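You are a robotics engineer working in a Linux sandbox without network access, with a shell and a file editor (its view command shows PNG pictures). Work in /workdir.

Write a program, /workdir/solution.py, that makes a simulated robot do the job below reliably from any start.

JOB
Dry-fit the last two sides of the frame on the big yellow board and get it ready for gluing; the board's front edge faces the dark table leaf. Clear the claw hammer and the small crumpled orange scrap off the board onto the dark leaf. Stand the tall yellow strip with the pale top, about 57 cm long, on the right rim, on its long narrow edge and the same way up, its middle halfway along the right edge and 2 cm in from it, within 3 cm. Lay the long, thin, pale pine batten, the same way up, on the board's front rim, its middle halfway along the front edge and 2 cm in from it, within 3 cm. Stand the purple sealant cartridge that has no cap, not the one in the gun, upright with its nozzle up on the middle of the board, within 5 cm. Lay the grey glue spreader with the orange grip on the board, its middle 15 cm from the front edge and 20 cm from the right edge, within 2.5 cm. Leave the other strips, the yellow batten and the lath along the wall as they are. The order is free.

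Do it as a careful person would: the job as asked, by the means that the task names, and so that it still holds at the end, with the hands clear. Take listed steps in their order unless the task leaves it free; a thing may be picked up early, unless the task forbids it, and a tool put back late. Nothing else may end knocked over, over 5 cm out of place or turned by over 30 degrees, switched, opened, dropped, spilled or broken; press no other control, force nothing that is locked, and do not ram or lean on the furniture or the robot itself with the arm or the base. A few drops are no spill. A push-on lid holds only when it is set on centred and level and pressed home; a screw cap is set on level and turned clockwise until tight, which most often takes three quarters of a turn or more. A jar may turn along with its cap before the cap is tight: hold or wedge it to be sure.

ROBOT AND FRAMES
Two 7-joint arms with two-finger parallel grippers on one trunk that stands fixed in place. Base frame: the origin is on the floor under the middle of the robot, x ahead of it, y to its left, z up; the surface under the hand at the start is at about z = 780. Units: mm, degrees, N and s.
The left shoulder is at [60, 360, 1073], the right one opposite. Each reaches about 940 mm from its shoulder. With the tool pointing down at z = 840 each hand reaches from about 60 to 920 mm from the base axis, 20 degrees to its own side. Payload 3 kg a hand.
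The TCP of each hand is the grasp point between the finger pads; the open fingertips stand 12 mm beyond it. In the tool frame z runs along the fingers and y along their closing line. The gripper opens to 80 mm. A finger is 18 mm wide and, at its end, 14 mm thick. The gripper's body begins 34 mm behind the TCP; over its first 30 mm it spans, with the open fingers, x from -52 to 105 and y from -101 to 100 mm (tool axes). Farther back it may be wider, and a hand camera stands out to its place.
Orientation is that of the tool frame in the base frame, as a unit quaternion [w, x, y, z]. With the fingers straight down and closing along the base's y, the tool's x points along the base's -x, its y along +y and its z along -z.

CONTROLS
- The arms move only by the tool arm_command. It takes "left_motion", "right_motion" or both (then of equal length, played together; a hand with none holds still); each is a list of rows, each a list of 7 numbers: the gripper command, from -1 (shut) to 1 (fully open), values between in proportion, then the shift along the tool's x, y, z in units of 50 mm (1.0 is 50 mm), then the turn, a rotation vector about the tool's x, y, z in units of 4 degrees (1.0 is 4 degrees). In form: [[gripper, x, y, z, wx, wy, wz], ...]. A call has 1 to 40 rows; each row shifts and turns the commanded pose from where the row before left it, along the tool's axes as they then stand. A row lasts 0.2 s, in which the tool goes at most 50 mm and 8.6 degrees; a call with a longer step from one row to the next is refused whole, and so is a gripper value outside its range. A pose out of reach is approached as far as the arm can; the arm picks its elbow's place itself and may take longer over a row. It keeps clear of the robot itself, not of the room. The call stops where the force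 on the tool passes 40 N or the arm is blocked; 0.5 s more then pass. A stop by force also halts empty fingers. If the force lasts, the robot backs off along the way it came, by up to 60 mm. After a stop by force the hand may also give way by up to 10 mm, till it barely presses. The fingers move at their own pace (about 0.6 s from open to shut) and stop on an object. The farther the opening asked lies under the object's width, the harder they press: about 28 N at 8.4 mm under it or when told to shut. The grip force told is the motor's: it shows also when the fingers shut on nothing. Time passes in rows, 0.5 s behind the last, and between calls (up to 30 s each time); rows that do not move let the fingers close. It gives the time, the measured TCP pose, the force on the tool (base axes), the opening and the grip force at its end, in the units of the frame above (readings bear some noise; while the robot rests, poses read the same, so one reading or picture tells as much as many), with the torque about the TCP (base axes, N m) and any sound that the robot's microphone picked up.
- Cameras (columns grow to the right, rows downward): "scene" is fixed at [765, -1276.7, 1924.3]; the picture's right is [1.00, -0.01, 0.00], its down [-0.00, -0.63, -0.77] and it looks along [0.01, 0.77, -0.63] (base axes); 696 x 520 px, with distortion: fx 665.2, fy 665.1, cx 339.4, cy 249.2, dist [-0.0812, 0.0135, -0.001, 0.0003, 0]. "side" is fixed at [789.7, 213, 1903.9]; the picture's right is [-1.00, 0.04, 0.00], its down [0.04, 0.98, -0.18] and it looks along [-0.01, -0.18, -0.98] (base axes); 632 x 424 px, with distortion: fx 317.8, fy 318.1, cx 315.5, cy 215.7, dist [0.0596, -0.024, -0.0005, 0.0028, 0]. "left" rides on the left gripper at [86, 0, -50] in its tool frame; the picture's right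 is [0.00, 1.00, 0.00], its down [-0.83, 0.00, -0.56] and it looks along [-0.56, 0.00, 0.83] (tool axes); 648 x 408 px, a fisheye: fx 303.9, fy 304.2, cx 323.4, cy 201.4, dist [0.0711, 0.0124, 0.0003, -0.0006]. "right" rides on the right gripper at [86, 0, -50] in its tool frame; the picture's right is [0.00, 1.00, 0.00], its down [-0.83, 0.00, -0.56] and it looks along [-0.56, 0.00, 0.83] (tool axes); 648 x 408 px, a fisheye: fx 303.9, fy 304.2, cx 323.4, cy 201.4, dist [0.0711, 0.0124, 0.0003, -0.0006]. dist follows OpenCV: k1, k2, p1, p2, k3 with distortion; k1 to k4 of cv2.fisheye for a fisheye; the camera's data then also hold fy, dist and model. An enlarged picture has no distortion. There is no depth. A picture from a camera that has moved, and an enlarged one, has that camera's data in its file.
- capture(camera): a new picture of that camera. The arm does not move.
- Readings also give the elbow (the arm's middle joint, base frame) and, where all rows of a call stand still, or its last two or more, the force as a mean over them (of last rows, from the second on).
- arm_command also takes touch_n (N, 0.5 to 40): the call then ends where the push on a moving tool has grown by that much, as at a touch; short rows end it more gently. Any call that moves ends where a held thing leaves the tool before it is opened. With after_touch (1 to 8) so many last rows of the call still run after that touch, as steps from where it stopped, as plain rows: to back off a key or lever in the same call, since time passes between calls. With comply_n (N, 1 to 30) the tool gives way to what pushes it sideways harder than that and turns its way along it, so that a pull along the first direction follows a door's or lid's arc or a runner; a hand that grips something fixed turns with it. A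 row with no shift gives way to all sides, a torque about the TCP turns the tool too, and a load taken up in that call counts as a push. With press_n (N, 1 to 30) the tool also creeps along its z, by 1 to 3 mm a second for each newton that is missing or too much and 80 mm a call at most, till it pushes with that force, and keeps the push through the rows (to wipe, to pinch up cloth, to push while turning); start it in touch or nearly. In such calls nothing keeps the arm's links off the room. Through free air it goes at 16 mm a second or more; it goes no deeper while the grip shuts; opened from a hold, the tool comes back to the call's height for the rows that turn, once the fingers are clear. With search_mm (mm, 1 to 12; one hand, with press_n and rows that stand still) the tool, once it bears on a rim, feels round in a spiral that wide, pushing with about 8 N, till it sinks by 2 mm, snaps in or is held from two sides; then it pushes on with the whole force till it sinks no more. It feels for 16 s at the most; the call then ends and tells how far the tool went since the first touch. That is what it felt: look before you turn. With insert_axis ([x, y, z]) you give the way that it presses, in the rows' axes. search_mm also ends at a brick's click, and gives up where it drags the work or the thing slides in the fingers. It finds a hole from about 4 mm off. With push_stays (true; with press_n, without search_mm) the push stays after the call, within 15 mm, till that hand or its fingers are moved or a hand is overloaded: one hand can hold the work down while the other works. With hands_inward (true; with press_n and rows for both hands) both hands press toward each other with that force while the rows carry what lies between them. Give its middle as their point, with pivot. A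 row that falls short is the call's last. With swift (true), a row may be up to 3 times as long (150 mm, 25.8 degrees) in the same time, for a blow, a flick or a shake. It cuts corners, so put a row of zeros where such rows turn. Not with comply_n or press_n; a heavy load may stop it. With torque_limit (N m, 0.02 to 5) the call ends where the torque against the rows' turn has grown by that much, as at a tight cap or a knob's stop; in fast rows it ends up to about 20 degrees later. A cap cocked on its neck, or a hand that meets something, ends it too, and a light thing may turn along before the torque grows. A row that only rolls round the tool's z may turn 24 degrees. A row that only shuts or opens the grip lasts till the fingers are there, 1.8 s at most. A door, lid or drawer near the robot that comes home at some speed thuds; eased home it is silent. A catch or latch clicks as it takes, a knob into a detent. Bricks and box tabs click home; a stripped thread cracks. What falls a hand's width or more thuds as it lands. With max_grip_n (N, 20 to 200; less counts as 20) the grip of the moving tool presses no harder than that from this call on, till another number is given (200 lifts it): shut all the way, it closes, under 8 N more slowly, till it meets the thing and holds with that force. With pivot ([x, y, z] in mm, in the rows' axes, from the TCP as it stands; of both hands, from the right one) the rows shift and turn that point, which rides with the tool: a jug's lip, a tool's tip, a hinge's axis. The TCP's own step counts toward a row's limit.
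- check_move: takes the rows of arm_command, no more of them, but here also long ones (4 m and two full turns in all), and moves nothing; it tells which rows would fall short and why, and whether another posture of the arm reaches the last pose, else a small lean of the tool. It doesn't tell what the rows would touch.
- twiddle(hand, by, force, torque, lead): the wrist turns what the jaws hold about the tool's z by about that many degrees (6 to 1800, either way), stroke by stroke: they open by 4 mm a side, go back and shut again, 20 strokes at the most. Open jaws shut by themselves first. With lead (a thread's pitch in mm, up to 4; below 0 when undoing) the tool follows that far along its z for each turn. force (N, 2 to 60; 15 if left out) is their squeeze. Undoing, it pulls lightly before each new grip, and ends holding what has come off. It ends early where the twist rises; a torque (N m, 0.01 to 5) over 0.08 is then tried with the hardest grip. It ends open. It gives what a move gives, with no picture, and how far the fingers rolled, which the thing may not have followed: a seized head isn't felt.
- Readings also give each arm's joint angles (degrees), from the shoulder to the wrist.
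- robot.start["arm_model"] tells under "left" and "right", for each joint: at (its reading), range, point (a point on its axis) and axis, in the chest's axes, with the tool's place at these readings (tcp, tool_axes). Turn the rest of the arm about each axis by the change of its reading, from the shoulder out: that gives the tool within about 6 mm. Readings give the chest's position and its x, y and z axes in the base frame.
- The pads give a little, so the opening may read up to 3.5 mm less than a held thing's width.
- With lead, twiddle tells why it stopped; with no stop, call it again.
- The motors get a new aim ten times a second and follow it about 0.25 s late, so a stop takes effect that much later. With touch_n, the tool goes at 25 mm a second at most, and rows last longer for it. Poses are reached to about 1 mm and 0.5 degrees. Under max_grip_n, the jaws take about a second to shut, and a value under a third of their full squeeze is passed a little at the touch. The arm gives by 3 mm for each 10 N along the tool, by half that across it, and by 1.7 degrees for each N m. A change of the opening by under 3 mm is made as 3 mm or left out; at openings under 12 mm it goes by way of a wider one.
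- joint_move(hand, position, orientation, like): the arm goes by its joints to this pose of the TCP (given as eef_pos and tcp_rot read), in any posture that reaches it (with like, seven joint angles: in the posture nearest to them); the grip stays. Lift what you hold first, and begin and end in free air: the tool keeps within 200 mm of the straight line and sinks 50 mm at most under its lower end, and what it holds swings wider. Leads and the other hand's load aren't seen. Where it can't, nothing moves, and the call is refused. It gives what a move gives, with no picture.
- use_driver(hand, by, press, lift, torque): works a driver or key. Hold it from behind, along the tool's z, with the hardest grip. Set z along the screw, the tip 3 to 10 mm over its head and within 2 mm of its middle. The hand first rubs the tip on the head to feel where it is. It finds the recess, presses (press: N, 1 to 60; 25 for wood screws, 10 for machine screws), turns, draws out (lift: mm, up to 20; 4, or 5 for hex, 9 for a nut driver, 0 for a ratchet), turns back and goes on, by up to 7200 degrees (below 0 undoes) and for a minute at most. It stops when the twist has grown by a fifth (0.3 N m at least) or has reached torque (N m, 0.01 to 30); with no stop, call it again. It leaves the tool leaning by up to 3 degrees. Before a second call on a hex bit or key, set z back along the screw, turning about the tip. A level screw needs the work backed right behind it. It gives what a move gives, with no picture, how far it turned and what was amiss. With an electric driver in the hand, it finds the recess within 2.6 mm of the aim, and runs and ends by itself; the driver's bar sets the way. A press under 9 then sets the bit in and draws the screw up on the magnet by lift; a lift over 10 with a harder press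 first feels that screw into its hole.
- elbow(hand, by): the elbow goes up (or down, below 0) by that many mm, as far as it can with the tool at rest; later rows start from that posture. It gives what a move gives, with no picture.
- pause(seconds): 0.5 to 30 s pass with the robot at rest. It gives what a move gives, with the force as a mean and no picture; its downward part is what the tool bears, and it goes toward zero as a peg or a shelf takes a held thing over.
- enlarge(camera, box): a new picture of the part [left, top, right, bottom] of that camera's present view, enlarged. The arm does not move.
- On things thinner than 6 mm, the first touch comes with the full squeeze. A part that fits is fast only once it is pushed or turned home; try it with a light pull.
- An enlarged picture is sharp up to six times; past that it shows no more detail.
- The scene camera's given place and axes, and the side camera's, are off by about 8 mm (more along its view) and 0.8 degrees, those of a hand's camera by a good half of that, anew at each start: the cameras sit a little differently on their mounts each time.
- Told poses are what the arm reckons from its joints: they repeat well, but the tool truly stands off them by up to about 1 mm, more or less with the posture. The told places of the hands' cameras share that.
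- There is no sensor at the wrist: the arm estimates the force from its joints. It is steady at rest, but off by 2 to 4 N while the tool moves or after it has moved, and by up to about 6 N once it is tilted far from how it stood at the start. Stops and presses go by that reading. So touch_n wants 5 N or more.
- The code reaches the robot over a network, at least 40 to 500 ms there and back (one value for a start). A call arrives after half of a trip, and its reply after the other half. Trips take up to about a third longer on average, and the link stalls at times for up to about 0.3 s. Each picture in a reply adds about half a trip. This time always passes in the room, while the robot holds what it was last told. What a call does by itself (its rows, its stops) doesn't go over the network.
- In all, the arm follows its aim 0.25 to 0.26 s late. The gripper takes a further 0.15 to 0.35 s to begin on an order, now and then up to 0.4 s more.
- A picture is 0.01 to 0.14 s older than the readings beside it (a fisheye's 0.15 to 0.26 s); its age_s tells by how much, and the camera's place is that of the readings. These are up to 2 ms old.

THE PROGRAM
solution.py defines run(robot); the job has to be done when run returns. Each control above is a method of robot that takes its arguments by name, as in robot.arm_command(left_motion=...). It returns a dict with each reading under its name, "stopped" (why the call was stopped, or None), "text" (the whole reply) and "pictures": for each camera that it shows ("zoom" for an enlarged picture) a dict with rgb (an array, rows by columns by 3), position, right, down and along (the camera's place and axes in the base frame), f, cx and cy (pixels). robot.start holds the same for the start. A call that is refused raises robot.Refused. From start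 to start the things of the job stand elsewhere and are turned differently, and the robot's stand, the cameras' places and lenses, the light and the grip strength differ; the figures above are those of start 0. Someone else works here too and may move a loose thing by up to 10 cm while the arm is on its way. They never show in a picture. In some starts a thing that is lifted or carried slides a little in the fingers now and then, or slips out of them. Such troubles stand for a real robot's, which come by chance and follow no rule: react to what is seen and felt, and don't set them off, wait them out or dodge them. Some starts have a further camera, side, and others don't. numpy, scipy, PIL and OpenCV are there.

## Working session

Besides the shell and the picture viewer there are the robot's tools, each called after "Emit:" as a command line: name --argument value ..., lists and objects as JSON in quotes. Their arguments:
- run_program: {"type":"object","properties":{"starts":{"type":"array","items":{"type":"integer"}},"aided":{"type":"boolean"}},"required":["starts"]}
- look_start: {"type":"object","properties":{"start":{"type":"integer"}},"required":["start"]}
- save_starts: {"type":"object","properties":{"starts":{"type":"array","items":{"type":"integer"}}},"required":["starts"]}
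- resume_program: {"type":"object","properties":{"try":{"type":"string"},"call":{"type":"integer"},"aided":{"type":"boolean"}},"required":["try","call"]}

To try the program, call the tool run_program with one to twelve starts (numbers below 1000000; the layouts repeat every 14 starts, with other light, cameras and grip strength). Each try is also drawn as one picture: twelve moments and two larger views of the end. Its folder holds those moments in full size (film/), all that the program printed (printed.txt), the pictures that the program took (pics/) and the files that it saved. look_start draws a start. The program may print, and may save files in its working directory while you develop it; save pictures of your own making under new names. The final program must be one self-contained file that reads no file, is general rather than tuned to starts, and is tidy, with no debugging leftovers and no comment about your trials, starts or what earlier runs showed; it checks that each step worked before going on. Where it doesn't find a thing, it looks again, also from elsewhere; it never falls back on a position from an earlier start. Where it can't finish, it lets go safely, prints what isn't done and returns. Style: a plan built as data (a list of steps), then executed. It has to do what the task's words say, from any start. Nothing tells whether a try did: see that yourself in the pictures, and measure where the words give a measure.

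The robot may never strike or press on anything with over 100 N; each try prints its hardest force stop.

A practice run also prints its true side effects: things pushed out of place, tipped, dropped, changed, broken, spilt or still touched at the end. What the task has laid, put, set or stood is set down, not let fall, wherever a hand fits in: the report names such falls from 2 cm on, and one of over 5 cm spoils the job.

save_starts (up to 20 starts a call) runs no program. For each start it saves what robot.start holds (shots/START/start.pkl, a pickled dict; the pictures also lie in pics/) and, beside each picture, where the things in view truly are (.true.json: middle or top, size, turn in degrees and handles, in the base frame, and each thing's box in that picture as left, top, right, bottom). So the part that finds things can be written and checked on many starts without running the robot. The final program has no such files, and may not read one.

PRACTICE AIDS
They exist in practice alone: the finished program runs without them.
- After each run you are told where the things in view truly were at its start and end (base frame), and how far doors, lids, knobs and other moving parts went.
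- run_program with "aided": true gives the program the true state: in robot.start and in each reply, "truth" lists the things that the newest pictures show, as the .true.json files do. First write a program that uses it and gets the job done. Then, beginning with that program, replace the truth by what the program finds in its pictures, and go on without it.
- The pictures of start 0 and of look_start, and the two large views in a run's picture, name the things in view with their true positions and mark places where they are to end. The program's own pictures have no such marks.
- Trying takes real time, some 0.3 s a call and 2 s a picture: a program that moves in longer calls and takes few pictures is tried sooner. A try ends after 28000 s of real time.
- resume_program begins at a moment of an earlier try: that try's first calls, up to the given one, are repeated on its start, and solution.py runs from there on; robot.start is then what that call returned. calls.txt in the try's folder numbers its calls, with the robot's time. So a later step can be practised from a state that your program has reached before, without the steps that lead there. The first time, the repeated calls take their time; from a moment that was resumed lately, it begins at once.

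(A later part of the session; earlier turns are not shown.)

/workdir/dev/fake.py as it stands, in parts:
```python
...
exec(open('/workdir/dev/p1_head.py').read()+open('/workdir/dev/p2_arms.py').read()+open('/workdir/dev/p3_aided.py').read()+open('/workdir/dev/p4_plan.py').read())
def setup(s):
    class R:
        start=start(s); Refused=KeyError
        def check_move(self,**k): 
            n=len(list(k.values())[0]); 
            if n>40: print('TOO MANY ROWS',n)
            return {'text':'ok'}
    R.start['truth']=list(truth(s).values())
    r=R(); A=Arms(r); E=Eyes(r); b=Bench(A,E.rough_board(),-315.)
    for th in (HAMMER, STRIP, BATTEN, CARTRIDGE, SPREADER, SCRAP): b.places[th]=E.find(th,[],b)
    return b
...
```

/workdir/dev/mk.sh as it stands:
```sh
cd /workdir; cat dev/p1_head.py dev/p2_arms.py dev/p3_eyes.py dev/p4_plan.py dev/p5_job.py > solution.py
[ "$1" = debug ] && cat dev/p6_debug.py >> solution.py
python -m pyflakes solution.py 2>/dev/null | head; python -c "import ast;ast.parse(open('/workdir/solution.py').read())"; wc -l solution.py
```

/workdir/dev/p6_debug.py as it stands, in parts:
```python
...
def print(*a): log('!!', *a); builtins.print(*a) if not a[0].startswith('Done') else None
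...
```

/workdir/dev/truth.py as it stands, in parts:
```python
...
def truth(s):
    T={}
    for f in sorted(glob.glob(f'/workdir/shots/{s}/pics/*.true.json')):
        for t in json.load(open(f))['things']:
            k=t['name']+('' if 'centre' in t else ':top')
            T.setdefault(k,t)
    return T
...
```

```bash
cd /workdir/dev; cat p3_eyes.py; cat p6_debug.py; cat sum.sh
```

```text
# ---------------------------------------------------------------- seeing

FINGER_BOXES = [((-12, 37, -10), (12, 58, 15)), ((-14, 40, -36), (14, 72, -6)), ((-21, 0, -70), (21, 104, -31))]
LEAST_SCORE = 0.15


class Picture:
    """A camera's picture as layers: log red, green and blue, and whether the room is seen there."""

    def __init__(self, shot, camera):
        self.shot, self.camera = shot, camera
        self.position = np.array(shot["position"], float)
        self.axes = np.column_stack([shot["right"], shot["down"], shot["along"]])
        rgb = cv2.GaussianBlur(np.asarray(shot["rgb"], np.float32), (3, 3), 0.6)
        self.layers = np.dstack([np.log(rgb + 10), np.ones(rgb.shape[:2], np.float32)])

    def corrected(self, correction):
        """The camera's place and axes after a shift and a turn in its own axes."""
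        turn = Rotation.from_rotvec(correction[3:], degrees=True).as_matrix()
        return self.position + self.axes @ correction[:3], self.axes @ turn

    def pixels(self, points):
        """Column and row of base-frame points, and whether they are in the lens's field."""
        shot = self.shot
        x, y, z = np.moveaxis((points - self.position) @ self.axes, -1, 0)
        k, off_axis = shot.get("dist", np.zeros(5)), np.hypot(x, y) + 1e-9
        angle = np.minimum(np.arctan2(off_axis, z), 1.4)
        if shot.get("model") == "fisheye":
            radius, limit = angle * np.polyval([*k[3::-1], 1], angle ** 2), 1.08
        else:
            radius, limit = np.tan(angle) * np.polyval([k[4], k[1], k[0], 1], np.tan(angle) ** 2), 0.93
        pixels = np.stack([shot["cx"] + shot["f"] * radius * x / off_axis,
                           shot["cy"] + shot.get("fy", shot["f"]) * radius * y / off_axis], -1)
        return pixels.astype(np.float32), angle < limit

    def hide_hand(self, position, rotation):
        """Marks the open fingers and the palm as not seen."""
        hidden = np.zeros(self.layers.shape[:2], np.uint8)
        for (low, high), side in itertools.product(FINGER_BOXES, (1, -1)):
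            box = np.array(list(itertools.product(*np.linspace(low, high, 5).T))) * (1, side, 1)
            outline = cv2.convexHull(self.pixels(position + box @ rotation.T)[0])
            cv2.fillConvexPoly(hidden, outline.astype(np.int32), 1)
        self.layers[..., 3] = 1 - hidden

    def sample(self, points):
        """The layers at a grid of base-frame points."""
        pixels, in_view = self.pixels(points)
        layers = cv2.remap(self.layers, pixels, None, cv2.INTER_LINEAR)
        layers[..., 3] = in_view & (layers[..., 3] > 0.99)
        return layers


def grid(frame, us, vs, z):
    """Base-frame points on a level grid of a frame: rows along its first axis."""
    xy = frame.to_base(np.stack(np.meshgrid(us, vs, indexing="ij"), -1))
    return np.dstack([xy, np.full(xy.shape[:2], z)])


def span(reach, step):
    return step * np.arange(-int(reach / step), int(reach / step) + 1)


def yellowness(layers):
    red, green, blue = np.moveaxis(layers[..., :3], -1, 0)
    return np.float32(np.clip((green - blue - 0.15) / 0.3, 0, 1) * (red > green) * (red > np.log(80)))


def rough_board(pictures, near, reach):
    """Where a rectangle of the board's size covers most yellow and has least of it around."""
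    step, best = 6.0, (0.15 * BOARD_DEPTH * BOARD_WIDTH, None)
    us, vs = span(reach - FRONT + 50, step), span(reach - RIGHT + 50, step)
    sizes = [(int((BOARD_WIDTH + rim) / step) | 1, int((BOARD_DEPTH + rim) / step) | 1) for rim in (0, 70)]
    for turn in span(12, 1.5):
        frame = near.at(0, 0, turn)
        views = [picture.sample(grid(frame, us, vs, BOARD_Z)) for picture in pictures]
        yellow = np.max([yellowness(view) * view[..., 3] for view in views], 0)
        inner, outer = (cv2.boxFilter(yellow, -1, size, normalize=False, borderType=cv2.BORDER_CONSTANT)
                        for size in sizes)
        score = (2 * inner - outer) * step ** 2
        i, j = np.unravel_index(score.argmax(), score.shape)
        if score[i, j] > best[0]:
            best = score[i, j], frame.at(us[i], vs[j])
    return best[1]


def edge_rays(picture, board):
    """Rays, in the camera's axes, to points of the board's front, back and right edges, each with
    that edge's outward direction and its distance from the middle."""
    found = []
    for turn, distance, half in ((180, -FRONT, -RIGHT), (0, -FRONT, -RIGHT), (-90, -RIGHT, -FRONT)):
        points = grid(board.at(0, 0, turn), distance + span(24, 0.5), span(half - 15, 3), BOARD_Z)
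        layers = picture.sample(points)
        warmth = cv2.GaussianBlur(np.exp(layers[..., 0]) - np.exp(layers[..., 2]), (3, 0), 1, sigmaY=2)
        drop = -np.gradient(warmth, axis=0)
        for j, i in enumerate(drop[12:-12].argmax(0) + 12):
            if layers[i - 12:i + 13, j, 3].all() and warmth[i - 12, j] > 60 and abs(warmth[i + 12, j]) < 30:
                found.append([*((points[i, j] - picture.position) @ picture.axes), *heading(turn), distance])
    return np.array(found).reshape(-1, 6)


def fit_board(pictures, board):
    """The board's place and each hand camera's correction that bring all views of its edges together."""
    rays = [edge_rays(picture, board) for picture in pictures]

    def unpack(values):
        return board.at(*values[:3]), dict(zip(HANDS, values[3:].reshape(2, 6)))

    def misfit(values):
        frame, corrections = unpack(values)
        misses = [3 * values[3:] / np.tile([4, 4, 4, 0.4, 0.4, 0.4], 2)]
        for picture, found in zip(pictures, rays):
            position, axes = picture.corrected(corrections[picture.camera])
            ways = found[:, :3] @ axes.T
            points = position[:2] + ways[:, :2] * (BOARD_Z - position[2]) / ways[:, 2:]
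            miss = (frame.to_own(points) * found[:, 3:5]).sum(1) - found[:, 5]
            misses.append(miss / (1 + miss ** 2 / 2) ** 0.35)
        return np.concatenate(misses)

    return unpack(least_squares(misfit, np.zeros(15)).x)


def leaf_edge(pictures, board):
    """Where, in the board's frame, the dark leaf ends and the pale bench begins."""
    us, rise = np.arange(FRONT - 200, FRONT + 1), 0
    for picture in pictures:
        layers = picture.sample(grid(board, us, span(-RIGHT, 10), TABLE_Z))
        rise = rise + ((layers[6:, :, 1] - layers[:-6, :, 1]) * layers[6:, :, 3] * layers[:-6, :, 3]).sum(1)
    return float(us[3 + rise.argmax()]) - LEAF_SEAM


def level_map(picture, frame, reach, step, z, hidden):
    """The picture laid flat at a height around a frame; the columns in hidden count as not seen."""
    ticks = span(reach, step)
    layers = picture.sample(grid(frame, ticks, ticks, z))
    seen, eye = np.ascontiguousarray(layers[..., 3]), picture.position
    for x, y, radius, top in hidden:
        for level in np.linspace(TABLE_Z, top, 3):
            scale = (eye[2] - z) / max(eye[2] - level, 20)
            u, v = frame.to_own(eye[:2] + scale * ((x, y) - eye[:2])) / step + len(ticks) // 2
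            cv2.circle(seen, (round(v), round(u)), round((scale * radius + 3) / step), 0, -1)
    layers[..., 3] = seen
    return layers


def turned(layers, angle, rows, columns):
    """The middle of a level map in a frame that is turned by the angle against the map's."""
    (cosine, sine), middle = heading(angle), layers.shape[0] // 2
    turn = np.array([[cosine, sine], [-sine, cosine]])
    warp = np.column_stack([turn, middle - turn @ (columns, rows)])
    return cv2.warpAffine(layers, warp, (2 * columns + 1, 2 * rows + 1), flags=cv2.INTER_LINEAR | cv2.WARP_INVERSE_MAP)


def mean_along(image, size, axis):
    """The mean over a window of any size, centred on each cell."""
    weights = np.clip(size / 2 + 0.5 - np.abs(span(size / 2 + 0.5, 1)), 0, 1)
    return cv2.filter2D(image, -1, np.expand_dims(weights / weights.sum(), 1 - axis), borderType=cv2.BORDER_CONSTANT)


def mean_around(image, radius):
    ticks = span(radius, 1)
    disc = np.float32(np.hypot(*np.meshgrid(ticks, ticks)) <= radius)
    return cv2.filter2D(image, -1, disc / disc.sum(), borderType=cv2.BORDER_CONSTANT)


def part_score(layers, part, step, any_colour=False):
    """For a thing at each cell of a map, how well this part of it shows; what is not seen counts nothing."""
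    tinted = TINTS[part.tint](*np.moveaxis(layers[..., :3], -1, 0))
    layers = np.dstack([tinted, layers if any_colour else layers[..., 3]])
    scores = []
    for axis in part.axes:
        width, length = part.size[axis], part.size[1 - axis]
        margin = np.clip(width / 4, 4.5, 10)
        inner, outer = mean_along(layers, 0.8 * width / step, axis), mean_along(layers, margin / step, axis)
        offset = round((width / 2 + margin) / step)
        left, right = inner - np.roll(outer, offset, axis), inner - np.roll(outer, -offset, axis)
        seen = (inner[..., -1] > 0.99) & (left[..., -1] < 0.01) & (right[..., -1] < 0.01)
        contrast = np.maximum(np.minimum(left[..., 0], right[..., 0]), 0)
        if any_colour:      # in glare a pale bar may be the darker one
            ridge = np.einsum("ijk,ijk->ij", left[..., 1:4], right[..., 1:4])
            contrast = np.maximum(contrast, np.sqrt(np.clip(ridge, 0, part.contrast ** 2)))
        scores.append(mean_along((contrast / (contrast + part.contrast) - 0.25) * seen, length / step, 1 - axis))
    return part.weight * np.roll(np.min(scores, 0), [-round(offset / step) for offset in part.middle], (0, 1))


class Search(NamedTuple):
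    """A search for a thing in some pictures."""
    thing: Thing
    pictures: list
    hidden: list             # columns of other things that could be taken for it
    bias: object             # what a place adds to the score, as a function of base-frame points

    def match(self, frame, reach, turns, step):
        """The best score of the thing's parts within a reach (along, across) of a frame, and the place."""
        thing = self.thing
        extent = np.abs(np.array(thing.discs)[:, :2]).max(0) + 45
        rows, columns = ((extent + reach) / step).astype(int)
        size = min(np.hypot(*(extent + reach)), thing.extent + 25 + max(reach))
        maps = [level_map(picture, frame, size, step, BOARD_Z + thing.seen_at, self.hidden) for picture in self.pictures]
        us, vs = span(reach[0], step), span(reach[1], step)
        window = np.ix_(rows + np.round(us / step).astype(int), columns + np.round(vs / step).astype(int))
        best = -np.inf, frame
        for turn in turns:
            views = [turned(layers, turn, rows, columns) for layers in maps]
            score = sum(part_score(view, part, step, any_colour=step <= 1 and part.size[0] > 500)
                        for view in views for part in thing.parts)
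            score = score[window] + self.bias(grid(frame.at(0, 0, turn), us, vs, 0)[..., :2])
            i, j = np.unravel_index(score.argmax(), score.shape)
            if score[i, j] > best[0]:
                best = float(score[i, j]), frame.at(0, 0, turn).at(us[i], vs[j])
        return best

    def shape(self, frame, reach):
        """Tries the thing's parts at every place and turn, coarsely and then finely."""
        thing, width = self.thing, self.thing.parts[0].size[1]
        step, turn = min(width / 3.5, 6), min(np.degrees(0.45 * width / thing.extent), 10)
        turns = np.arange(0, 360 if len(thing.parts) > 1 else 180, turn)
        score, place = self.match(frame, (reach, reach), turns, step)
        return score, self.match(place, (thing.extent / 4 + 10, 8), span(turn, turn / 6), 1.0)[1]

    def creases(self, frame, reach):
        """A small yellow or orange patch full of edges with none around it; its first axis runs along them."""
        step = 1.5
        ticks = span(reach + 50, step)
        cells, score, slopes = grid(frame, ticks, ticks, 0)[..., :2], 0, []
        for picture in self.pictures:
            layers = level_map(picture, frame, reach + 50, step, BOARD_Z + self.thing.seen_at, self.hidden)
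            slope = np.dstack(np.gradient(cv2.GaussianBlur(layers[..., 1], (0, 0), 0.8), step))
            steep = np.linalg.norm(slope, axis=2) + 1e-9
            counts = cv2.erode(layers[..., 3], np.ones((7, 7))) * cv2.dilate(yellowness(layers), np.ones((5, 5)))
            edges = counts * steep ** 2 / (steep ** 2 + 0.018 ** 2)
            beside = mean_around(edges, 12 / step)
            ring = [np.roll(beside, np.round(40 / step * heading(turn)).astype(int), (0, 1)) for turn in ANY_TURN]
            score = score + np.maximum(mean_around(edges, 18 / step) - 0.8 * np.max(ring, 0), 0)
            slopes.append(slope * (edges / steep)[..., None])
        score = np.where(np.linalg.norm(cells - frame.xy, axis=2) < reach, score + self.bias(cells), -np.inf)
        middle, slopes = cells[np.unravel_index(score.argmax(), score.shape)], np.array(slopes)
        for _ in range(3):
            near = np.linalg.norm(cells - middle, axis=2) < 28
            middle = np.average(cells[near], 0, np.linalg.norm(slopes[:, near], axis=2).sum(0) + 1e-6)
        across = slopes[:, near].reshape(-1, 2)
        return float(score.max()), Place(*middle, frame.yaw + bearing(np.linalg.eigh(across.T @ across)[1][:, 0]))


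class Eyes:
    """Takes pictures and finds the board and the things in them."""

    def __init__(self, robot, arms):
        self.robot, self.arms = robot, arms
        self.corrections = dict.fromkeys(HANDS, np.zeros(6))

    def picture(self, hand):
        picture = Picture(self.robot.capture(camera=hand)["pictures"][hand], hand)
        picture.position, picture.axes = picture.corrected(self.corrections[hand])
        picture.hide_hand(*self.arms.frame(hand))
        return picture

    def fixed_pictures(self):
        cameras = [camera for camera in self.robot.start["pictures"] if camera not in HANDS]
        return [Picture(self.robot.capture(camera=camera)["pictures"][camera], camera) for camera in cameras]

    def measure(self, pictures, board):
        """Puts the hand cameras right by the board's edges; returns the board and the leaf's edge."""
        board, self.corrections = fit_board(pictures, board)
        for picture in pictures:
            picture.position, picture.axes = picture.corrected(self.corrections[picture.camera])
        return board, leaf_edge(pictures, board)

    def search(self, thing, pictures, bench, near):
        alike = [other for other in bench.places if other is not thing
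                 and (thing.extent < 100 or {thing, other} == {STRIP, BATTEN})]

        def bias(xy):
            far = np.linalg.norm(xy - near.xy, axis=-1) / 5000 if near else 0
            return np.where(bench.may_hold(thing, xy), -far, -np.inf)

        return Search(thing, pictures, bench.columns(alike), bias)

    def find(self, thing, pictures, bench, near=None):
        """The thing's place, near the given one or anywhere on the bench; None if it does not show."""
        search = self.search(thing, pictures, bench, near)
        frame, reach = (near, 140) if near else (bench.board.at(-150, -100), 620 - thing.extent)
        score, place = search.shape(frame, reach) if thing.parts else search.creases(frame, reach)
        return place if score > LEAST_SCORE else None

    def still_at(self, thing, picture, bench, place):
        """The place, put right by a close picture that may show only a part of the thing; None if it has moved."""
        if thing.extent < 100:
            found = self.find(thing, [picture], bench, place)
        else:
            score, found = self.search(thing, [picture], bench, place).match(place, (70, 16), span(3, 0.5), 1.0)
            along = found.to_own(place.xy)[0]
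            found = found.at(along, 0) if score > LEAST_SCORE and abs(along) < 35 else None
        return found if found and np.linalg.norm(found.xy - place.xy) < 12 else None

    def standing(self, picture, xy, within):
        """Whether the cartridge's purple tube rises over this point."""
        facing = Place(*xy, bearing(xy - picture.position[:2]))
        offsets = span(within + 50, 1)
        points = np.vstack([grid(facing, [0], offsets, BOARD_Z + height) for height in 160 + span(40, 1)])
        score = part_score(picture.sample(points), CARTRIDGE.parts[0]._replace(size=(80, 2 * CARTRIDGE_RADIUS)), 1)
        return score[40, np.abs(offsets) < within].max() > LEAST_SCORE


import pickle, builtins, time
LOG = open('log.txt', 'w'); PICS = []; CALLS = []; CUR = {}
def log(*a): builtins.print(*a, file=LOG, flush=True)
def print(*a): log('!!', *a); builtins.print(*a) if not a[0].startswith('Done') else None
def rr(p): return None if p is None else [round(float(v), 1) if i == 2 and len(p) == 3 else int(round(v)) for i, v in enumerate(p)]
def own(b, p): return None if p is None else rr([*b.board.to_own(p.xy), wrap(p.yaw - b.board.yaw)])
def hook(cls, name):
    def deco(g):
        f = getattr(cls, name); setattr(cls, name, lambda self, *a, **k: g(f, self, *a, **k))
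    return deco
@hook(Picture, '__init__')
def _(f, self, shot, cam):
    f(self, shot, cam); self.index = len(PICS); PICS.append(dict(shot, camera=cam, index=len(PICS)))
for nm in ('shape', 'creases', 'match'):
    def mk(nm):
        @hook(Search, nm)
        def _(f, self, *a):
            r = f(self, *a); CUR[nm] = r; return r
    mk(nm)
@hook(Eyes, 'measure')
def _(f, self, P, b):
    r = f(self, P, b); CUR['calib'] = tuple(r[0]), r[1], self.corrections
    log('board', rr(b), rr(r[0]), r[1], {k: np.round(v, 1).tolist() for k, v in self.corrections.items()}); return r
@hook(Eyes, 'find')
def _(f, self, thing, P, bench, near=None):
    r = f(self, thing, P, bench, near); sc = CUR['shape' if thing.parts else 'creases'][0]
    CALLS.append((thing.name, [p.index for p in P], {k.name: tuple(v) for k, v in bench.places.items()}, near and tuple(near), r and tuple(r)))
    off = '' if not (r and near) else 'off %s' % rr([*near.to_own(r.xy), wrap(r.yaw - near.yaw, thing.period)])
    log('  find', thing.name, [p.index for p in P], P[0].camera[0], '%.2f' % sc, own(bench, r), off); return r
@hook(Eyes, 'still_at')
def _(f, self, thing, P, bench, place):
    r = f(self, thing, P, bench, place)
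    if thing.extent >= 100:
        sc, q = CUR['match']; log('  still', thing.name, P.index, '%.2f' % sc, rr([*place.to_own(q.xy), wrap(q.yaw - place.yaw)]), '' if r else 'MOVED')
    elif not r: log('  MOVED')
    return r
@hook(Eyes, 'standing')
def _(f, self, P, *a):
    r = f(self, P, *a); log('  standing', P.index, r); return r
@hook(Arms, '_command')
def _(f, self, hand, rows, **k):
    w0 = self.width(hand); r = f(self, hand, rows, **k); R = self.reading
    extra = [l for l in R['text'].split('\n') if 'sound' in l.lower() or 'heard' in l.lower()]
    touch = r and 'as much as was asked' in r
    if (r and not touch) or extra or (self.opening[hand] == 0 and w0 < 49 and abs(self.width(hand) - w0) > 1.5 and any(any(x[1:]) for x in rows)):
        log('    t=%.0f' % R['time_s'], hand, rr(self.pose(hand)), 'w', w0, self.width(hand), R[hand + '_contact_force'], (r or '')[:160], extra)
    return r
@hook(Arms, 'confirms')
def _(f, self, *a):
    r = f(self, *a)
    if not r: log('  UNCONFIRMED')
    return r
@hook(Job, 'achieve')
def _(f, self, step):
    log(step.text, self.arms.reading['time_s']); return f(self, step)
@hook(Job, 'carry_out')
def _(f, self, thing, c):
    log('  carry', round(c.cost, 1), c.hand, rr(c.pick), len(c.route), round(c.route[0].z - c.pick.z), rr(c.put)); return f(self, thing, c)
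@hook(Job, 'pick_up')
def _(f, self, thing, hand, pick):
    try: return f(self, thing, hand, pick)
    finally: log('    picked dz %.1f w' % (self.arms.pose(hand).z - pick.z), self.arms.width(hand), self.arms.reading[hand + '_grip_force'])
@hook(Job, 'set_down')
def _(f, self, thing, hand, pose, beyond):
    w = self.arms.width(hand)
    try: return f(self, thing, hand, pose, beyond)
    finally: log('    put dz %.1f w' % (self.arms.pose(hand).z - pose.z), w)
_run = run
def run(robot):
    try: _run(robot)
    finally: pickle.dump((PICS, CALLS, CUR.get('calib')), open('seen.pkl', 'wb'))
NAMES = {'hammer': 'claw hammer', 'scrap': 'creased film scrap', 'strip': 'yellow frame strip', 'batten': 'thin pine batten', 'cartridge': 'sealant cartridge', 'spreader': 'plastic glue spreader'}
LASTP = {}
@hook(Job, 'pick_up')
def _(f, self, thing, hand, pick):
    CUR['held'] = thing; CUR['rel'] = None; return f(self, thing, hand, pick)
@hook(Arms, '_command')
def _(f, self, hand, rows, **k):
    r = f(self, hand, rows, **k); R = self.reading
    for t in R.get('truth', []):
        if 'centre' not in t or t['name'] not in NAMES.values(): continue
        if self.opening[hand] == 0 and t['name'] == NAMES[CUR['held'].name]:
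            p, rot = self.frame(hand); rel = (np.array(t['centre']) - p) @ rot
            if CUR['rel'] is not None and np.abs(rel - CUR['rel']).max() > 2:
                log('    t=%.0f SLID' % R['time_s'], rr(rel - CUR['rel']), 'tilt', t.get('tilt'), 'z', t['centre'][2], 'w', self.width(hand), len(rows))
            CUR['rel'] = rel
        elif t['name'] in LASTP and np.abs(np.subtract(t['centre'], LASTP[t['name']])).max() > 4:
            log('    t=%.0f SHIFTED' % R['time_s'], t['name'], np.subtract(t['centre'], LASTP[t['name']]).tolist(), t.get('yaw'), t.get('tilt'))
        LASTP[t['name']] = t['centre']
    return r
# condensed log: troubles, moved things, low scores, odd puts
for d in "$@"; do echo "== $d"; awk '/^!! Done/{next} /^!!|MOVED|UNCONF|t=|standing|None/{print; next} /find/{ n=split($0,a,"] "); split(a[2],b," "); if (b[2]+0<0.27) {print; next}; if (match($0,/off \[.*\]/)) { split(substr($0,RSTART+5,RLENGTH-6),o,", "); if (o[1]^2+o[2]^2>196 || o[3]^2>144) print } } /put dz/{ if ($3^2>36) print }' /workdir/runs/$d/log.txt | cut -c1-${W:-150}; done
```

```bash
cd /workdir/dev; ls -la /tmp/f1.txt /tmp/f2.txt; cat truth.py; time python fake.py 0; echo rc $?
```

```text
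-rw-r--r-- 1 agent agent 0 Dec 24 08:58 /tmp/f1.txt
-rw-r--r-- 1 agent agent 0 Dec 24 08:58 /tmp/f2.txt
import json,glob,pickle
def truth(s):
    T={}
    for f in sorted(glob.glob(f'/workdir/shots/{s}/pics/*.true.json')):
        for t in json.load(open(f))['things']:
            k=t['name']+('' if 'centre' in t else ':top')
            T.setdefault(k,t)
    return T
def start(s): return pickle.load(open(f'/workdir/shots/{s}/start.pkl','rb'))
if __name__=='__main__':
    for n in ['yellow board','dark table leaf:top','claw hammer','creased film scrap','yellow frame strip','thin pine batten','sealant cartridge','plastic glue spreader','short chipboard strip','red nozzle cap']:
        print(n)
        for s in range(14):
            t=truth(s).get(n)
            if t: print('  ',s,t.get('centre',t.get('top')),t.get('size'),t.get('yaw'),t.get('tilt'),t.get('foot_top_z'),t.get('top_z',''),t.get('lies_open',''))
            else: print('  ',s,None)
    names=set()
    for s in range(14):
        names|=set(truth(s))
        S=start(s); print(s,list(S['pictures']),S['left_eef_pos'],S['right_eef_pos'],S['chest position'],S['pictures']['scene']['position'],S['pictures']['scene']['rgb'].shape,S['pictures']['scene']['f'],S['pictures']['left']['rgb'].shape,S['pictures']['left']['f'],S['pictures']['left']['model'])
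    print(names)
rc 0
real	0m6.878s
user	0m6.992s
sys	0m0.072s
```

```bash
cd /workdir/dev; cat p3_aided.py; ls -la log.txt; cat log.txt | head -30
```

```text
import pickle, builtins
LOG = open('log.txt', 'w')
def print(*a): builtins.print(*a, file=LOG, flush=True)
NAMES = {'hammer': 'claw hammer', 'scrap': 'creased film scrap', 'strip': 'yellow frame strip', 'batten': 'thin pine batten', 'cartridge': 'sealant cartridge', 'spreader': 'plastic glue spreader'}
LAST = {}
def TRACE(arms, hand):
    r = arms.reading
    msg = ''
    for t in r.get('truth', []):
        if t['name'] in NAMES.values():
            s = (t['centre'], t.get('yaw'), t.get('tilt'))
            o = LAST.get(t['name'])
            if o and (np.abs(np.subtract(o[0], s[0])).max() > 1.5 or (s[1] is not None and (abs(wrap(o[1] - s[1])) > 1 or abs(o[2] - s[2]) > 0))):
                msg += ' [%s %s %s %s]' % (t['name'].split()[-1], [int(v) for v in s[0]], s[1], s[2])
            LAST[t['name']] = s
    if msg or r['stopped']:
        print('    t=%.1f' % r['time_s'], hand, np.round(arms.pose(hand)).astype(int).tolist(), 'w', arms.width(hand), ('TOUCH' if 'as much as was asked' in r['stopped'] else r['stopped'][:200]) if r['stopped'] else '', msg)
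class Eyes:
    def __init__(self, robot):
        self.robot = robot; self.T = {}; self.log = []; self.note(robot.start); self.nozzle = 176
        self.pics = [dict(p, camera=c, truth=dict(self.T)) for c, p in robot.start['pictures'].items()]
    def note(self, r):
        for t in r['truth']: self.T[t['name'] + ('' if 'centre' in t else ':top')] = t
    def picture(self, cam):
        r = self.robot.capture(camera=cam); self.note(r)
        self.pics.append(dict(r['pictures'][cam], camera=cam, truth=dict(self.T), index=len(self.pics)))
        return self.pics[-1]
    def rough_board(self):
        t = self.T['yellow board:top']; return Place(*t['top'][:2], t['yaw'] + 90)
    def fit_board(self, board, pictures):
        return board, -315.
    def standing(self, pictures):
        return self.T['sealant cartridge']['tilt'] < 5
    def find(self, thing, pictures, bench):
        t = self.T[NAMES[thing.name]]; c = np.array(t['centre'][:2]); near = bench.places.get(thing)
        self.log.append((thing.name, [p['index'] for p in pictures], {k.name: tuple(v) for k, v in bench.places.items()}))
        if thing is SCRAP:
            k = np.array(t['own_corners'])[:, :2]; return Place(*c, bearing(k[3] - k[0] + k[2] - k[1]))
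        if thing is CARTRIDGE:
            yaw = t['yaw'] - 90
            if near and abs(wrap(yaw - near.yaw)) > 90: yaw += 180
            return Place(*(c - 47.5 * heading(yaw)), yaw)
        return Place(*c, t['yaw']).at(0, 5 if thing is HAMMER else 0)
    def close(self):
        pickle.dump((self.pics, self.log), open('data.pkl', 'wb'))
-rw-r--r-- 1 agent agent 1039 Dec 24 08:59 log.txt
start 0 Place(x=822.0, y=161.0, yaw=0.0)
   hammer  (0.7, 'right', [682, -5, 799, 51, 0], 3, 10, [378, 332, 795, 90, 0], 'off', 87) 0.1s
   cartridge relay (0.0, 'right', [767, -270, 807, -4, 0], 2, 3, [682, -264, 807, -4, 0], 'off', 85) 0.0s
   cartridge  (1.0, 'right', [738, -268, 807, -4, 0], 2, 40, [378, 70, 807, 90, 0], 'off', 30) 1.3s
   strip  (2.9, 'left', [819, 210, 812, -4, 0], 2, 10, [826, 414, 812, -30, 0], 'off', 30) 0.1s
   scrap  (6.8, 'left', [895, 160, 800, -160, -40], 3, 10, [379, 690, 796, -60, -40], 'off', 0) 0.3s
   batten  (5.1, 'right', [785, -84, 798, 23, 0], 2, 10, [582, 81, 798, 90, 0], 'off', 80) 0.1s
   strip relay (2.2, 'left', [839, 406, 812, -30, 0], 2, 10, [726, 74, 812, -105, 0], 'off', 15) 2.2s
   strip  (0.9, 'right', [722, 60, 812, 75, 0], 2, 10, [822, -216, 812, 0, 0], 'off', 0) 0.1s
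   spreader  (4.3, 'right', [487, -223, 796, -95, -30], 3, 40, [734, -40, 800, -90, -30], 'off', 24) 1.8s
   cartridge  (2.5, 'left', [378, 70, 807, -90, 0], 8, 14, [820, 164, 924, -50, 90], 'off', 30) 0.5s
```

```bash
cd /workdir/dev; sed -i 's/^def setup(s):/print = builtins.print\ndef setup(s):/' fake.py; (python fake.py 0 1 2 3 4 5 6 > /tmp/f1.txt 2>&1 &  python fake.py 7 8 9 10 11 12 13 > /tmp/f2.txt 2>&1; wait); cat /tmp/f1.txt /tmp/f2.txt | cut -c1-130
```

```text
start 0 Place(x=822.0, y=161.0, yaw=0.0)
   hammer  (0.7, 'right', [682, -5, 799, 51, 0], 3, 10, [378, 332, 795, 90, 0], 'off', 87) 0.2s
   cartridge relay (0.0, 'right', [767, -270, 807, -4, 0], 2, 3, [682, -264, 807, -4, 0], 'off', 85) 0.0s
   cartridge  (1.0, 'right', [738, -268, 807, -4, 0], 2, 40, [378, 70, 807, 90, 0], 'off', 30) 2.0s
   strip  (2.9, 'left', [819, 210, 812, -4, 0], 2, 10, [826, 414, 812, -30, 0], 'off', 30) 0.1s
   scrap  (6.8, 'left', [895, 160, 800, -160, -40], 3, 10, [379, 690, 796, -60, -40], 'off', 0) 0.5s
   batten  (5.1, 'right', [785, -84, 798, 23, 0], 2, 10, [582, 81, 798, 90, 0], 'off', 80) 0.1s
   strip relay (2.2, 'left', [839, 406, 812, -30, 0], 2, 10, [726, 74, 812, -105, 0], 'off', 15) 3.4s
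   strip  (0.9, 'right', [722, 60, 812, 75, 0], 2, 10, [822, -216, 812, 0, 0], 'off', 0) 0.1s
   spreader  (4.3, 'right', [487, -223, 796, -95, -30], 3, 40, [734, -40, 800, -90, -30], 'off', 24) 3.6s
   cartridge  (2.5, 'left', [378, 70, 807, -90, 0], 8, 14, [820, 164, 924, -50, 90], 'off', 30) 0.7s
start 1 Place(x=873.0, y=160.0, yaw=0.0)
   hammer  (1.0, 'right', [732, -5, 799, 51, 0], 3, 10, [430, 332, 795, 90, 0], 'off', 87) 0.1s
   cartridge relay (0.0, 'right', [817, -270, 807, -4, 0], 2, 3, [732, -264, 807, -4, 0], 'off', 85) 0.0s
   cartridge  (1.0, 'right', [788, -268, 807, -4, 0], 2, 40, [430, 70, 807, 90, 0], 'off', 30) 1.6s
   strip  (6.6, 'left', [824, 213, 812, -4, 0], 2, 10, [838, 436, 812, -30, 0], 'off', 74) 0.0s
   scrap  (22.1, 'left', [936, 159, 800, -175, -45], 3, 10, [432, 681, 796, -75, -45], 'off', 8) 0.5s
   batten  (7.1, 'right', [799, -100, 798, 23, 0], 2, 10, [634, 40, 798, 90, 0], 'off', 120) 0.1s
   strip relay (7.3, 'left', [838, 436, 812, -30, 0], 2, 10, [792, 132, 812, -105, 0], 'off', 75) 2.2s
   strip  (6.1, 'right', [757, 2, 812, 75, 0], 2, 10, [813, -216, 812, 0, 0], 'off', 59) 0.1s
   spreader  (2.3, 'left', [560, -214, 796, -165, -15], 3, 40, [762, -64, 800, -180, -15], 'off', 24) 2.8s
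   cartridge  (0.8, 'left', [430, 70, 807, -90, 0], 8, 14, [871, 163, 924, -59, 90], 'off', 30) 0.1s
start 2 Place(x=823.0, y=260.0, yaw=0.0)
   hammer  (0.8, 'right', [682, 95, 799, 51, 0], 3, 10, [380, 332, 795, 90, 0], 'off', 87) 0.1s
   cartridge relay (0.0, 'right', [767, -170, 807, -4, 0], 2, 3, [682, -164, 807, -4, 0], 'off', 85) 0.0s
   cartridge  (1.0, 'right', [738, -168, 807, -4, 0], 2, 40, [380, 70, 807, 90, 0], 'off', 30) 1.8s
   strip  (2.8, 'left', [819, 310, 812, -4, 0], 2, 10, [827, 513, 812, -30, 0], 'off', 30) 0.1s
   scrap  (4.5, 'left', [895, 260, 800, -159, -25], 2, 10, [380, 690, 796, -90, -25], 'off', 0) 0.4s
   batten  (6.1, 'left', [822, 31, 800, -157, -24], 2, 10, [584, 220, 800, -90, -24], 'off', 39) 0.1s
   strip relay (10.1, 'left', [840, 506, 812, -30, 0], 2, 10, [737, -56, 812, -165, 0], 'off', 15) 1.6s
   strip  (1.9, 'right', [723, -60, 812, 195, -10], 2, 10, [823, -116, 812, 180, -10], 'off', 0) 0.1s
   spreader  (0.4, 'left', [501, -219, 796, -90, 0], 3, 40, [736, 59, 800, -90, 0], 'off', 24) 1.9s
   cartridge  (0.4, 'left', [380, 70, 807, -90, 0], 8, 14, [821, 263, 924, -52, 90], 'off', 30) 0.1s
start 3 Place(x=773.0, y=210.0, yaw=0.0)
   hammer  (0.8, 'right', [632, 45, 799, 51, 0], 3, 10, [330, 332, 795, 90, 0], 'off', 87) 0.1s
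   cartridge relay (0.0, 'right', [717, -220, 807, -4, 0], 2, 3, [632, -214, 807, -4, 0], 'off', 85) 0.0s
   cartridge  (1.0, 'right', [688, -218, 807, -4, 0], 2, 40, [330, 70, 807, 90, 0], 'off', 30) 1.2s
   strip  (0.4, 'left', [799, 258, 812, -4, 0], 2, 10, [803, 448, 812, -30, 0], 'off', 0) 0.1s
   scrap  (3.6, 'left', [845, 210, 799, -159, -15], 2, 10, [330, 690, 795, -60, -15], 'off', 0) 0.5s
   batten  (4.1, 'right', [754, -26, 798, 23, 0], 2, 10, [534, 150, 798, 90, 0], 'off', 59) 0.1s
   strip relay (1.3, 'left', [803, 448, 812, -30, 0], 2, 10, [713, 20, 812, -135, 0], 'off', 0) 2.8s
   strip  (0.7, 'right', [713, 20, 812, 45, 0], 2, 10, [773, -166, 812, 0, 0], 'off', 0) 0.2s
   spreader  (4.7, 'right', [432, -118, 796, 66, -30], 2, 40, [682, 22, 800, 120, -30], 'off', 24) 2.3s
   cartridge  (0.6, 'left', [330, 70, 807, -90, 0], 8, 14, [771, 213, 924, -57, 90], 'off', 30) 0.1s
start 4 Place(x=773.0, y=160.0, yaw=0.0)
   hammer  (0.7, 'right', [632, -5, 799, 51, 0], 3, 10, [330, 332, 795, 90, 0], 'off', 87) 0.1s
   cartridge relay (0.0, 'right', [717, -270, 807, -4, 0], 2, 3, [632, -264, 807, -4, 0], 'off', 85) 0.0s
   cartridge  (1.0, 'right', [688, -268, 807, -4, 0], 2, 40, [330, 70, 807, 90, 0], 'off', 30) 1.4s
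   strip  (0.4, 'left', [799, 208, 812, -4, 0], 2, 10, [803, 398, 812, -30, 0], 'off', 0) 0.1s
   scrap  (3.6, 'left', [845, 160, 799, -160, -15], 3, 10, [330, 690, 795, -60, -15], 'off', 0) 0.5s
   batten  (3.1, 'right', [772, -69, 798, 23, 0], 2, 10, [534, 120, 798, 90, 0], 'off', 39) 0.1s
   strip relay (1.0, 'left', [803, 398, 812, -30, 0], 2, 10, [673, 60, 812, -105, 0], 'off', 0) 3.6s
   strip  (0.9, 'right', [673, 60, 812, 75, 0], 2, 10, [773, -216, 812, 0, 0], 'off', 0) 0.1s
   spreader  (0.4, 'left', [435, -308, 796, -52, 0], 4, 40, [641, -52, 800, -60, 0], 'off', 24) 1.7s
   cartridge  (2.6, 'left', [330, 70, 807, -90, 0], 8, 14, [771, 163, 924, -51, 90], 'off', 30) 0.7s
start 5 Place(x=823.0, y=210.0, yaw=0.0)
   hammer  (0.7, 'right', [682, 45, 799, 51, 0], 3, 10, [380, 332, 795, 90, 0], 'off', 87) 0.1s
   cartridge relay (0.0, 'right', [767, -220, 807, -4, 0], 2, 3, [682, -214, 807, -4, 0], 'off', 85) 0.0s
   cartridge  (1.0, 'right', [738, -218, 807, -4, 0], 2, 40, [380, 70, 807, 90, 0], 'off', 30) 1.0s
   strip  (1.9, 'left', [834, 259, 812, -4, 0], 2, 10, [840, 456, 812, -30, 0], 'off', 15) 0.1s
   scrap  (5.9, 'left', [895, 210, 800, -159, -25], 2, 10, [380, 690, 796, -90, -25], 'off', 0) 0.3s
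   batten  (6.1, 'right', [767, -42, 798, 23, 0], 2, 10, [584, 110, 798, 90, 0], 'off', 100) 0.1s
   strip relay (3.3, 'left', [840, 456, 812, -30, 0], 2, 10, [774, 31, 812, -135, 0], 'off', 15) 2.6s
   strip  (2.0, 'right', [752, 9, 812, 45, 0], 2, 10, [808, -166, 812, 0, 0], 'off', 14) 0.1s
   spreader  (4.0, 'left', [433, -124, 796, -100, -30], 2, 40, [688, 10, 800, -90, -30], 'off', 23) 2.0s
   cartridge  (0.4, 'left', [380, 70, 807, -90, 0], 8, 14, [821, 213, 924, -56, 90], 'off', 30) 0.1s
start 6 Place(x=823.0, y=260.0, yaw=0.0)
   hammer  (0.8, 'right', [682, 95, 799, 51, 0], 3, 10, [380, 332, 795, 90, 0], 'off', 87) 0.1s
   cartridge relay (0.0, 'right', [767, -170, 807, -4, 0], 2, 3, [682, -164, 807, -4, 0], 'off', 85) 0.0s
   cartridge  (1.0, 'right', [738, -168, 807, -4, 0], 2, 40, [380, 70, 807, 90, 0], 'off', 30) 1.7s
   strip  (2.9, 'left', [819, 310, 812, -4, 0], 2, 10, [827, 513, 812, -30, 0], 'off', 30) 0.1s
   scrap  (4.5, 'left', [895, 260, 800, -159, -25], 2, 10, [380, 690, 796, -90, -25], 'off', 0) 0.4s
   batten  (6.1, 'left', [822, 31, 800, -157, -24], 2, 10, [584, 220, 800, -90, -24], 'off', 39) 0.1s
   strip relay (3.5, 'left', [827, 513, 812, -30, 0], 2, 10, [683, 210, 812, -90, 0], 'off', 30) 1.6s
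   strip  (6.5, 'right', [683, 120, 812, 90, 0], 2, 10, [763, -116, 812, 0, 0], 'off', 60) 0.1s
   spreader  (8.8, 'left', [458, -95, 796, -92, 15], 3, 40, [688, 60, 800, -90, 15], 'off', 24) 1.7s
   cartridge  (0.4, 'left', [380, 70, 807, -90, 0], 8, 14, [821, 263, 924, -52, 90], 'off', 30) 0.1s
start 7 Place(x=872.0, y=261.0, yaw=0.0)
   hammer  (2.3, 'left', [732, 95, 799, 51, 0], 3, 10, [468, 332, 795, 90, 0], 'off', 87) 0.1s
   cartridge relay (0.0, 'right', [817, -170, 807, -4, 0], 2, 3, [732, -164, 807, -4, 0], 'off', 85) 0.0s
   cartridge  (1.0, 'right', [788, -168, 807, -4, 0], 3, 14, [428, 70, 807, 90, 0], 'off', 30) 0.1s
   strip  (8.5, 'left', [809, 314, 812, -4, 0], 2, 10, [824, 544, 812, -30, 0], 'off', 89) 0.0s
   scrap  (13.5, 'left', [945, 260, 800, -160, -45], 3, 10, [428, 690, 796, -90, -45], 'off', 0) 0.4s
   batten  (9.1, 'right', [762, -16, 798, 23, 0], 2, 10, [632, 101, 798, 90, 0], 'off', 159) 0.1s
   strip relay (8.6, 'left', [824, 544, 812, -30, 0], 2, 36, [685, -83, 812, 15, 0], 'off', 90) 1.7s
   strip  (4.4, 'right', [758, -64, 812, 195, -20], 2, 10, [857, -116, 812, 180, -20], 'off', 15) 0.1s
   spreader  (0.7, 'left', [471, -304, 796, -113, 0], 3, 40, [740, 72, 800, -120, 0], 'off', 23) 2.5s
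   cartridge  (0.6, 'left', [428, 70, 807, -90, 0], 9, 14, [870, 264, 924, -52, 90], 'off', 30) 0.1s
start 8 Place(x=823.0, y=210.0, yaw=0.0)
   hammer  (0.8, 'right', [682, 45, 799, 51, 0], 3, 10, [380, 332, 795, 90, 0], 'off', 87) 0.1s
   cartridge relay (0.0, 'right', [767, -220, 807, -4, 0], 2, 3, [682, -214, 807, -4, 0], 'off', 85) 0.0s
   cartridge  (1.0, 'right', [738, -218, 807, -4, 0], 2, 40, [380, 70, 807, 90, 0], 'off', 30) 1.3s
   strip  (1.8, 'left', [834, 259, 812, -4, 0], 2, 10, [840, 456, 812, -30, 0], 'off', 15) 0.1s
   scrap  (5.8, 'left', [895, 210, 800, -159, -25], 2, 10, [380, 690, 796, -90, -25], 'off', 0) 0.4s
   batten  (6.1, 'right', [767, -42, 798, 23, 0], 2, 10, [584, 110, 798, 90, 0], 'off', 100) 0.1s
   strip relay (3.2, 'left', [840, 456, 812, -30, 0], 2, 10, [774, 31, 812, -135, 0], 'off', 15) 2.9s
   strip  (2.0, 'right', [752, 9, 812, 45, 0], 2, 10, [808, -166, 812, 0, 0], 'off', 14) 0.1s
   spreader  (3.5, 'left', [452, -156, 796, -85, 15], 3, 40, [688, 10, 800, -90, 15], 'off', 24) 2.1s
   cartridge  (0.4, 'left', [380, 70, 807, -90, 0], 8, 14, [821, 213, 924, -56, 90], 'off', 30) 0.1s
start 9 Place(x=773.0, y=210.0, yaw=0.0)
   hammer  (0.8, 'right', [632, 45, 799, 51, 0], 3, 10, [330, 332, 795, 90, 0], 'off', 87) 0.2s
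   cartridge relay (0.0, 'right', [717, -220, 807, -4, 0], 2, 3, [632, -214, 807, -4, 0], 'off', 85) 0.0s
   cartridge  (1.0, 'right', [688, -218, 807, -4, 0], 2, 40, [330, 70, 807, 90, 0], 'off', 30) 2.1s
   strip  (0.4, 'left', [799, 258, 812, -4, 0], 2, 10, [803, 448, 812, -30, 0], 'off', 0) 0.1s
   scrap  (3.6, 'left', [845, 210, 799, -159, -15], 2, 10, [330, 690, 795, -60, -15], 'off', 0) 0.5s
   batten  (4.1, 'right', [754, -26, 798, 23, 0], 2, 10, [534, 150, 798, 90, 0], 'off', 59) 0.1s
   strip relay (1.3, 'left', [803, 448, 812, -30, 0], 2, 10, [713, 20, 812, -135, 0], 'off', 0) 3.2s
   strip  (0.7, 'right', [713, 20, 812, 45, 0], 2, 10, [773, -166, 812, 0, 0], 'off', 0) 0.1s
   spreader  (0.4, 'right', [476, -272, 796, -67, 0], 3, 58, [682, 22, 800, -60, 0], 'off', 23) 1.8s
   cartridge  (0.6, 'left', [330, 70, 807, -90, 0], 8, 14, [771, 213, 924, -57, 90], 'off', 30) 0.1s
start 10 Place(x=773.0, y=160.0, yaw=0.0)
   hammer  (0.8, 'right', [632, -5, 799, 51, 0], 3, 36, [330, 332, 795, 90, 0], 'off', 87) 1.7s
   cartridge relay (0.0, 'right', [717, -270, 807, -4, 0], 2, 3, [632, -264, 807, -4, 0], 'off', 85) 0.0s
   cartridge  (1.0, 'right', [688, -268, 807, -4, 0], 2, 40, [330, 70, 807, 90, 0], 'off', 30) 1.0s
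   strip  (0.4, 'left', [799, 208, 812, -4, 0], 2, 10, [803, 398, 812, -30, 0], 'off', 0) 0.1s
   scrap  (3.6, 'left', [845, 160, 799, -160, -15], 3, 10, [330, 690, 795, -60, -15], 'off', 0) 0.5s
   batten  (3.1, 'right', [772, -69, 798, 23, 0], 2, 10, [534, 120, 798, 90, 0], 'off', 39) 0.1s
   strip relay (1.0, 'left', [803, 398, 812, -30, 0], 2, 10, [673, 60, 812, -105, 0], 'off', 0) 2.6s
   strip  (0.9, 'right', [673, 60, 812, 75, 0], 2, 10, [773, -216, 812, 0, 0], 'off', 0) 0.1s
   spreader  (0.2, 'left', [453, -98, 796, -81, 0], 2, 40, [686, -41, 800, -90, 0], 'off', 23) 1.8s
   cartridge  (2.4, 'left', [330, 70, 807, -90, 0], 8, 14, [771, 163, 924, -51, 90], 'off', 30) 0.6s
start 11 Place(x=772.0, y=261.0, yaw=0.0)
   hammer  (0.8, 'right', [632, 95, 799, 51, 0], 3, 10, [328, 332, 795, 90, 0], 'off', 87) 0.1s
   cartridge relay (0.0, 'right', [717, -170, 807, -4, 0], 2, 3, [632, -164, 807, -4, 0], 'off', 85) 0.0s
   cartridge  (1.0, 'right', [688, -168, 807, -4, 0], 2, 40, [328, 70, 807, 90, 0], 'off', 30) 2.0s
   strip  (0.3, 'left', [799, 308, 812, -4, 0], 2, 10, [802, 499, 812, -30, 0], 'off', 0) 0.1s
   scrap  (3.3, 'left', [845, 260, 798, 20, 0], 2, 10, [328, 690, 794, 30, 0], 'off', 0) 0.5s
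   batten  (2.9, 'left', [772, 31, 798, 23, 0], 2, 10, [532, 221, 798, 90, 0], 'off', 39) 0.1s
   strip relay (1.9, 'left', [802, 499, 812, -30, 0], 2, 10, [752, 20, 812, -150, 0], 'off', 0) 1.5s
   strip  (1.9, 'right', [739, 12, 812, 30, 0], 2, 10, [757, -116, 812, 0, 0], 'off', 15) 0.1s
   spreader  (0.4, 'right', [434, -58, 796, -44, 0], 2, 40, [672, 81, 800, -30, 0], 'off', 24) 2.5s
   cartridge  (0.7, 'left', [328, 70, 807, -90, 0], 8, 14, [770, 264, 924, -53, 90], 'off', 30) 0.1s
start 12 Place(x=822.0, y=261.0, yaw=0.0)
   hammer  (3.6, 'left', [682, 95, 799, 51, -15], 3, 10, [378, 508, 795, -90, -15], 'off', 87) 0.5s
   cartridge relay (0.0, 'right', [767, -170, 807, -4, 0], 2, 3, [682, -164, 807, -4, 0], 'off', 85) 0.0s
   cartridge  (2.6, 'right', [738, -168, 807, -4, 0], 2, 40, [338, 70, 807, 90, 0], 'off', 30) 1.2s
   strip  (3.2, 'left', [819, 310, 812, -4, 0], 2, 10, [826, 514, 812, -30, 0], 'off', 30) 0.1s
   scrap  (4.5, 'left', [895, 260, 800, -160, -25], 2, 10, [378, 690, 796, -90, -25], 'off', 0) 0.4s
   batten  (6.1, 'left', [822, 31, 800, -157, -24], 2, 10, [582, 221, 800, -90, -24], 'off', 39) 0.1s
   strip relay (9.5, 'left', [839, 506, 812, -30, 0], 2, 10, [736, -56, 812, -165, 0], 'off', 15) 2.0s
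   strip  (1.9, 'right', [722, -60, 812, 195, -10], 2, 10, [822, -116, 812, 180, -10], 'off', 0) 0.2s
   spreader  (0.1, 'right', [438, -46, 796, 176, 0], 2, 40, [710, 36, 800, 180, 0], 'off', 23) 2.3s
   cartridge  (0.8, 'left', [338, 70, 807, -90, 0], 8, 14, [820, 264, 924, -52, 90], 'off', 30) 0.1s
start 13 Place(x=823.0, y=160.0, yaw=0.0)
   hammer  (0.8, 'right', [682, -5, 799, 51, 0], 3, 10, [380, 332, 795, 90, 0], 'off', 87) 0.1s
   cartridge relay (0.0, 'right', [767, -270, 807, -4, 0], 2, 3, [682, -264, 807, -4, 0], 'off', 85) 0.0s
   cartridge  (1.0, 'right', [738, -268, 807, -4, 0], 2, 40, [380, 70, 807, 90, 0], 'off', 30) 1.4s
   strip  (2.9, 'left', [819, 210, 812, -4, 0], 2, 10, [827, 413, 812, -30, 0], 'off', 30) 0.1s
   scrap  (6.8, 'left', [895, 160, 800, -160, -40], 3, 10, [380, 690, 796, -60, -40], 'off', 0) 0.4s
   batten  (5.1, 'right', [785, -84, 798, 23, 0], 2, 10, [584, 80, 798, 90, 0], 'off', 80) 0.1s
   strip relay (2.2, 'left', [840, 406, 812, -30, 0], 2, 10, [727, 74, 812, -105, 0], 'off', 15) 2.6s
   strip  (0.9, 'right', [723, 60, 812, 75, 0], 2, 10, [823, -216, 812, 0, 0], 'off', 0) 0.1s
   spreader  (0.3, 'left', [423, -188, 796, -131, 0], 2, 40, [691, -28, 800, -120, 0], 'off', 24) 2.2s
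   cartridge  (2.6, 'left', [380, 70, 807, -90, 0], 8, 14, [821, 163, 924, -50, 90], 'off', 30) 0.6s
```

View /workdir/start0/pics/000_side.png

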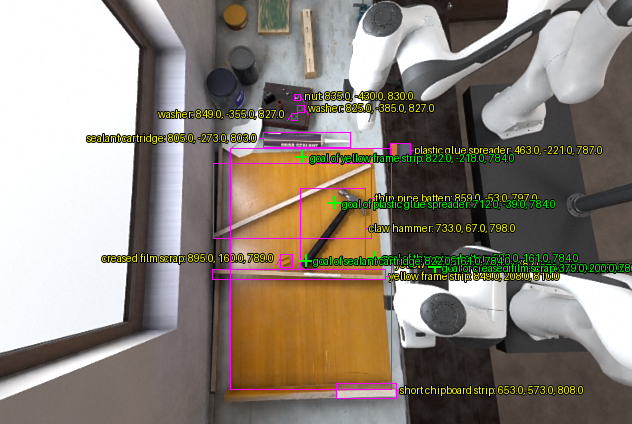

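```bash
cd /workdir/dev; python - <<'E'
from truth import *
for k,t in truth(0).items():
    print(k, t.get('centre',t.get('top')), t.get('size'), t.get('yaw'), t.get('tilt'))
E
```

```text
claw hammer [733.0, 67.0, 798.0] [310.0, 124.0, 28.0] -129.0 1
dark table leaf:top [379.0, 200.0, 780.0] [2240.0, 257.0] -90.0 None
creased film scrap [895.0, 160.0, 789.0] None None None
yellow frame strip [849.0, 208.0, 810.0] [570.0, 13.0, 40.0] 176.0 1
right rim strip on the yellow board:top [822.0, -218.0, 784.0] [40.0, 520.0] -90.0 None
thin pine batten [859.0, -53.0, 797.0] [610.0, 15.0, 14.0] -157.0 1
front rim on the yellow board:top [583.0, 161.0, 784.0] [800.0, 40.0] -90.0 None
sealant cartridge [805.0, -273.0, 803.0] [47.0, 47.0, 315.0] -94.0 90
yellow board:top [822.0, 161.0, 784.0] [760.0, 490.0] -90.0 None
plastic glue spreader [463.0, -221.0, 787.0] [69.0, 70.0, 14.0] -95.0 0
red nozzle cap [566.0, -424.0, 808.0] [17.0, 17.0, 31.0] -180.0 90
washer [825.0, -385.0, 827.0] [24.0, 24.0, 3.0] -90.0 0
nut [835.0, -430.0, 830.0] [19.0, 16.0, 8.0] -70.0 0
yellow board [822.0, 161.0, 782.0] [801.0, 523.0, 4.0] -90.0 0
short chipboard strip [653.0, 573.0, 808.0] [178.0, 19.0, 56.0] 180.0 0
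```

```bash
cd /workdir; sh dev/mk.sh debug; ls runs | tail -5
```

```text
1305 solution.py
013_start103
013_start104
013_start105
014_start102
014_start105
```

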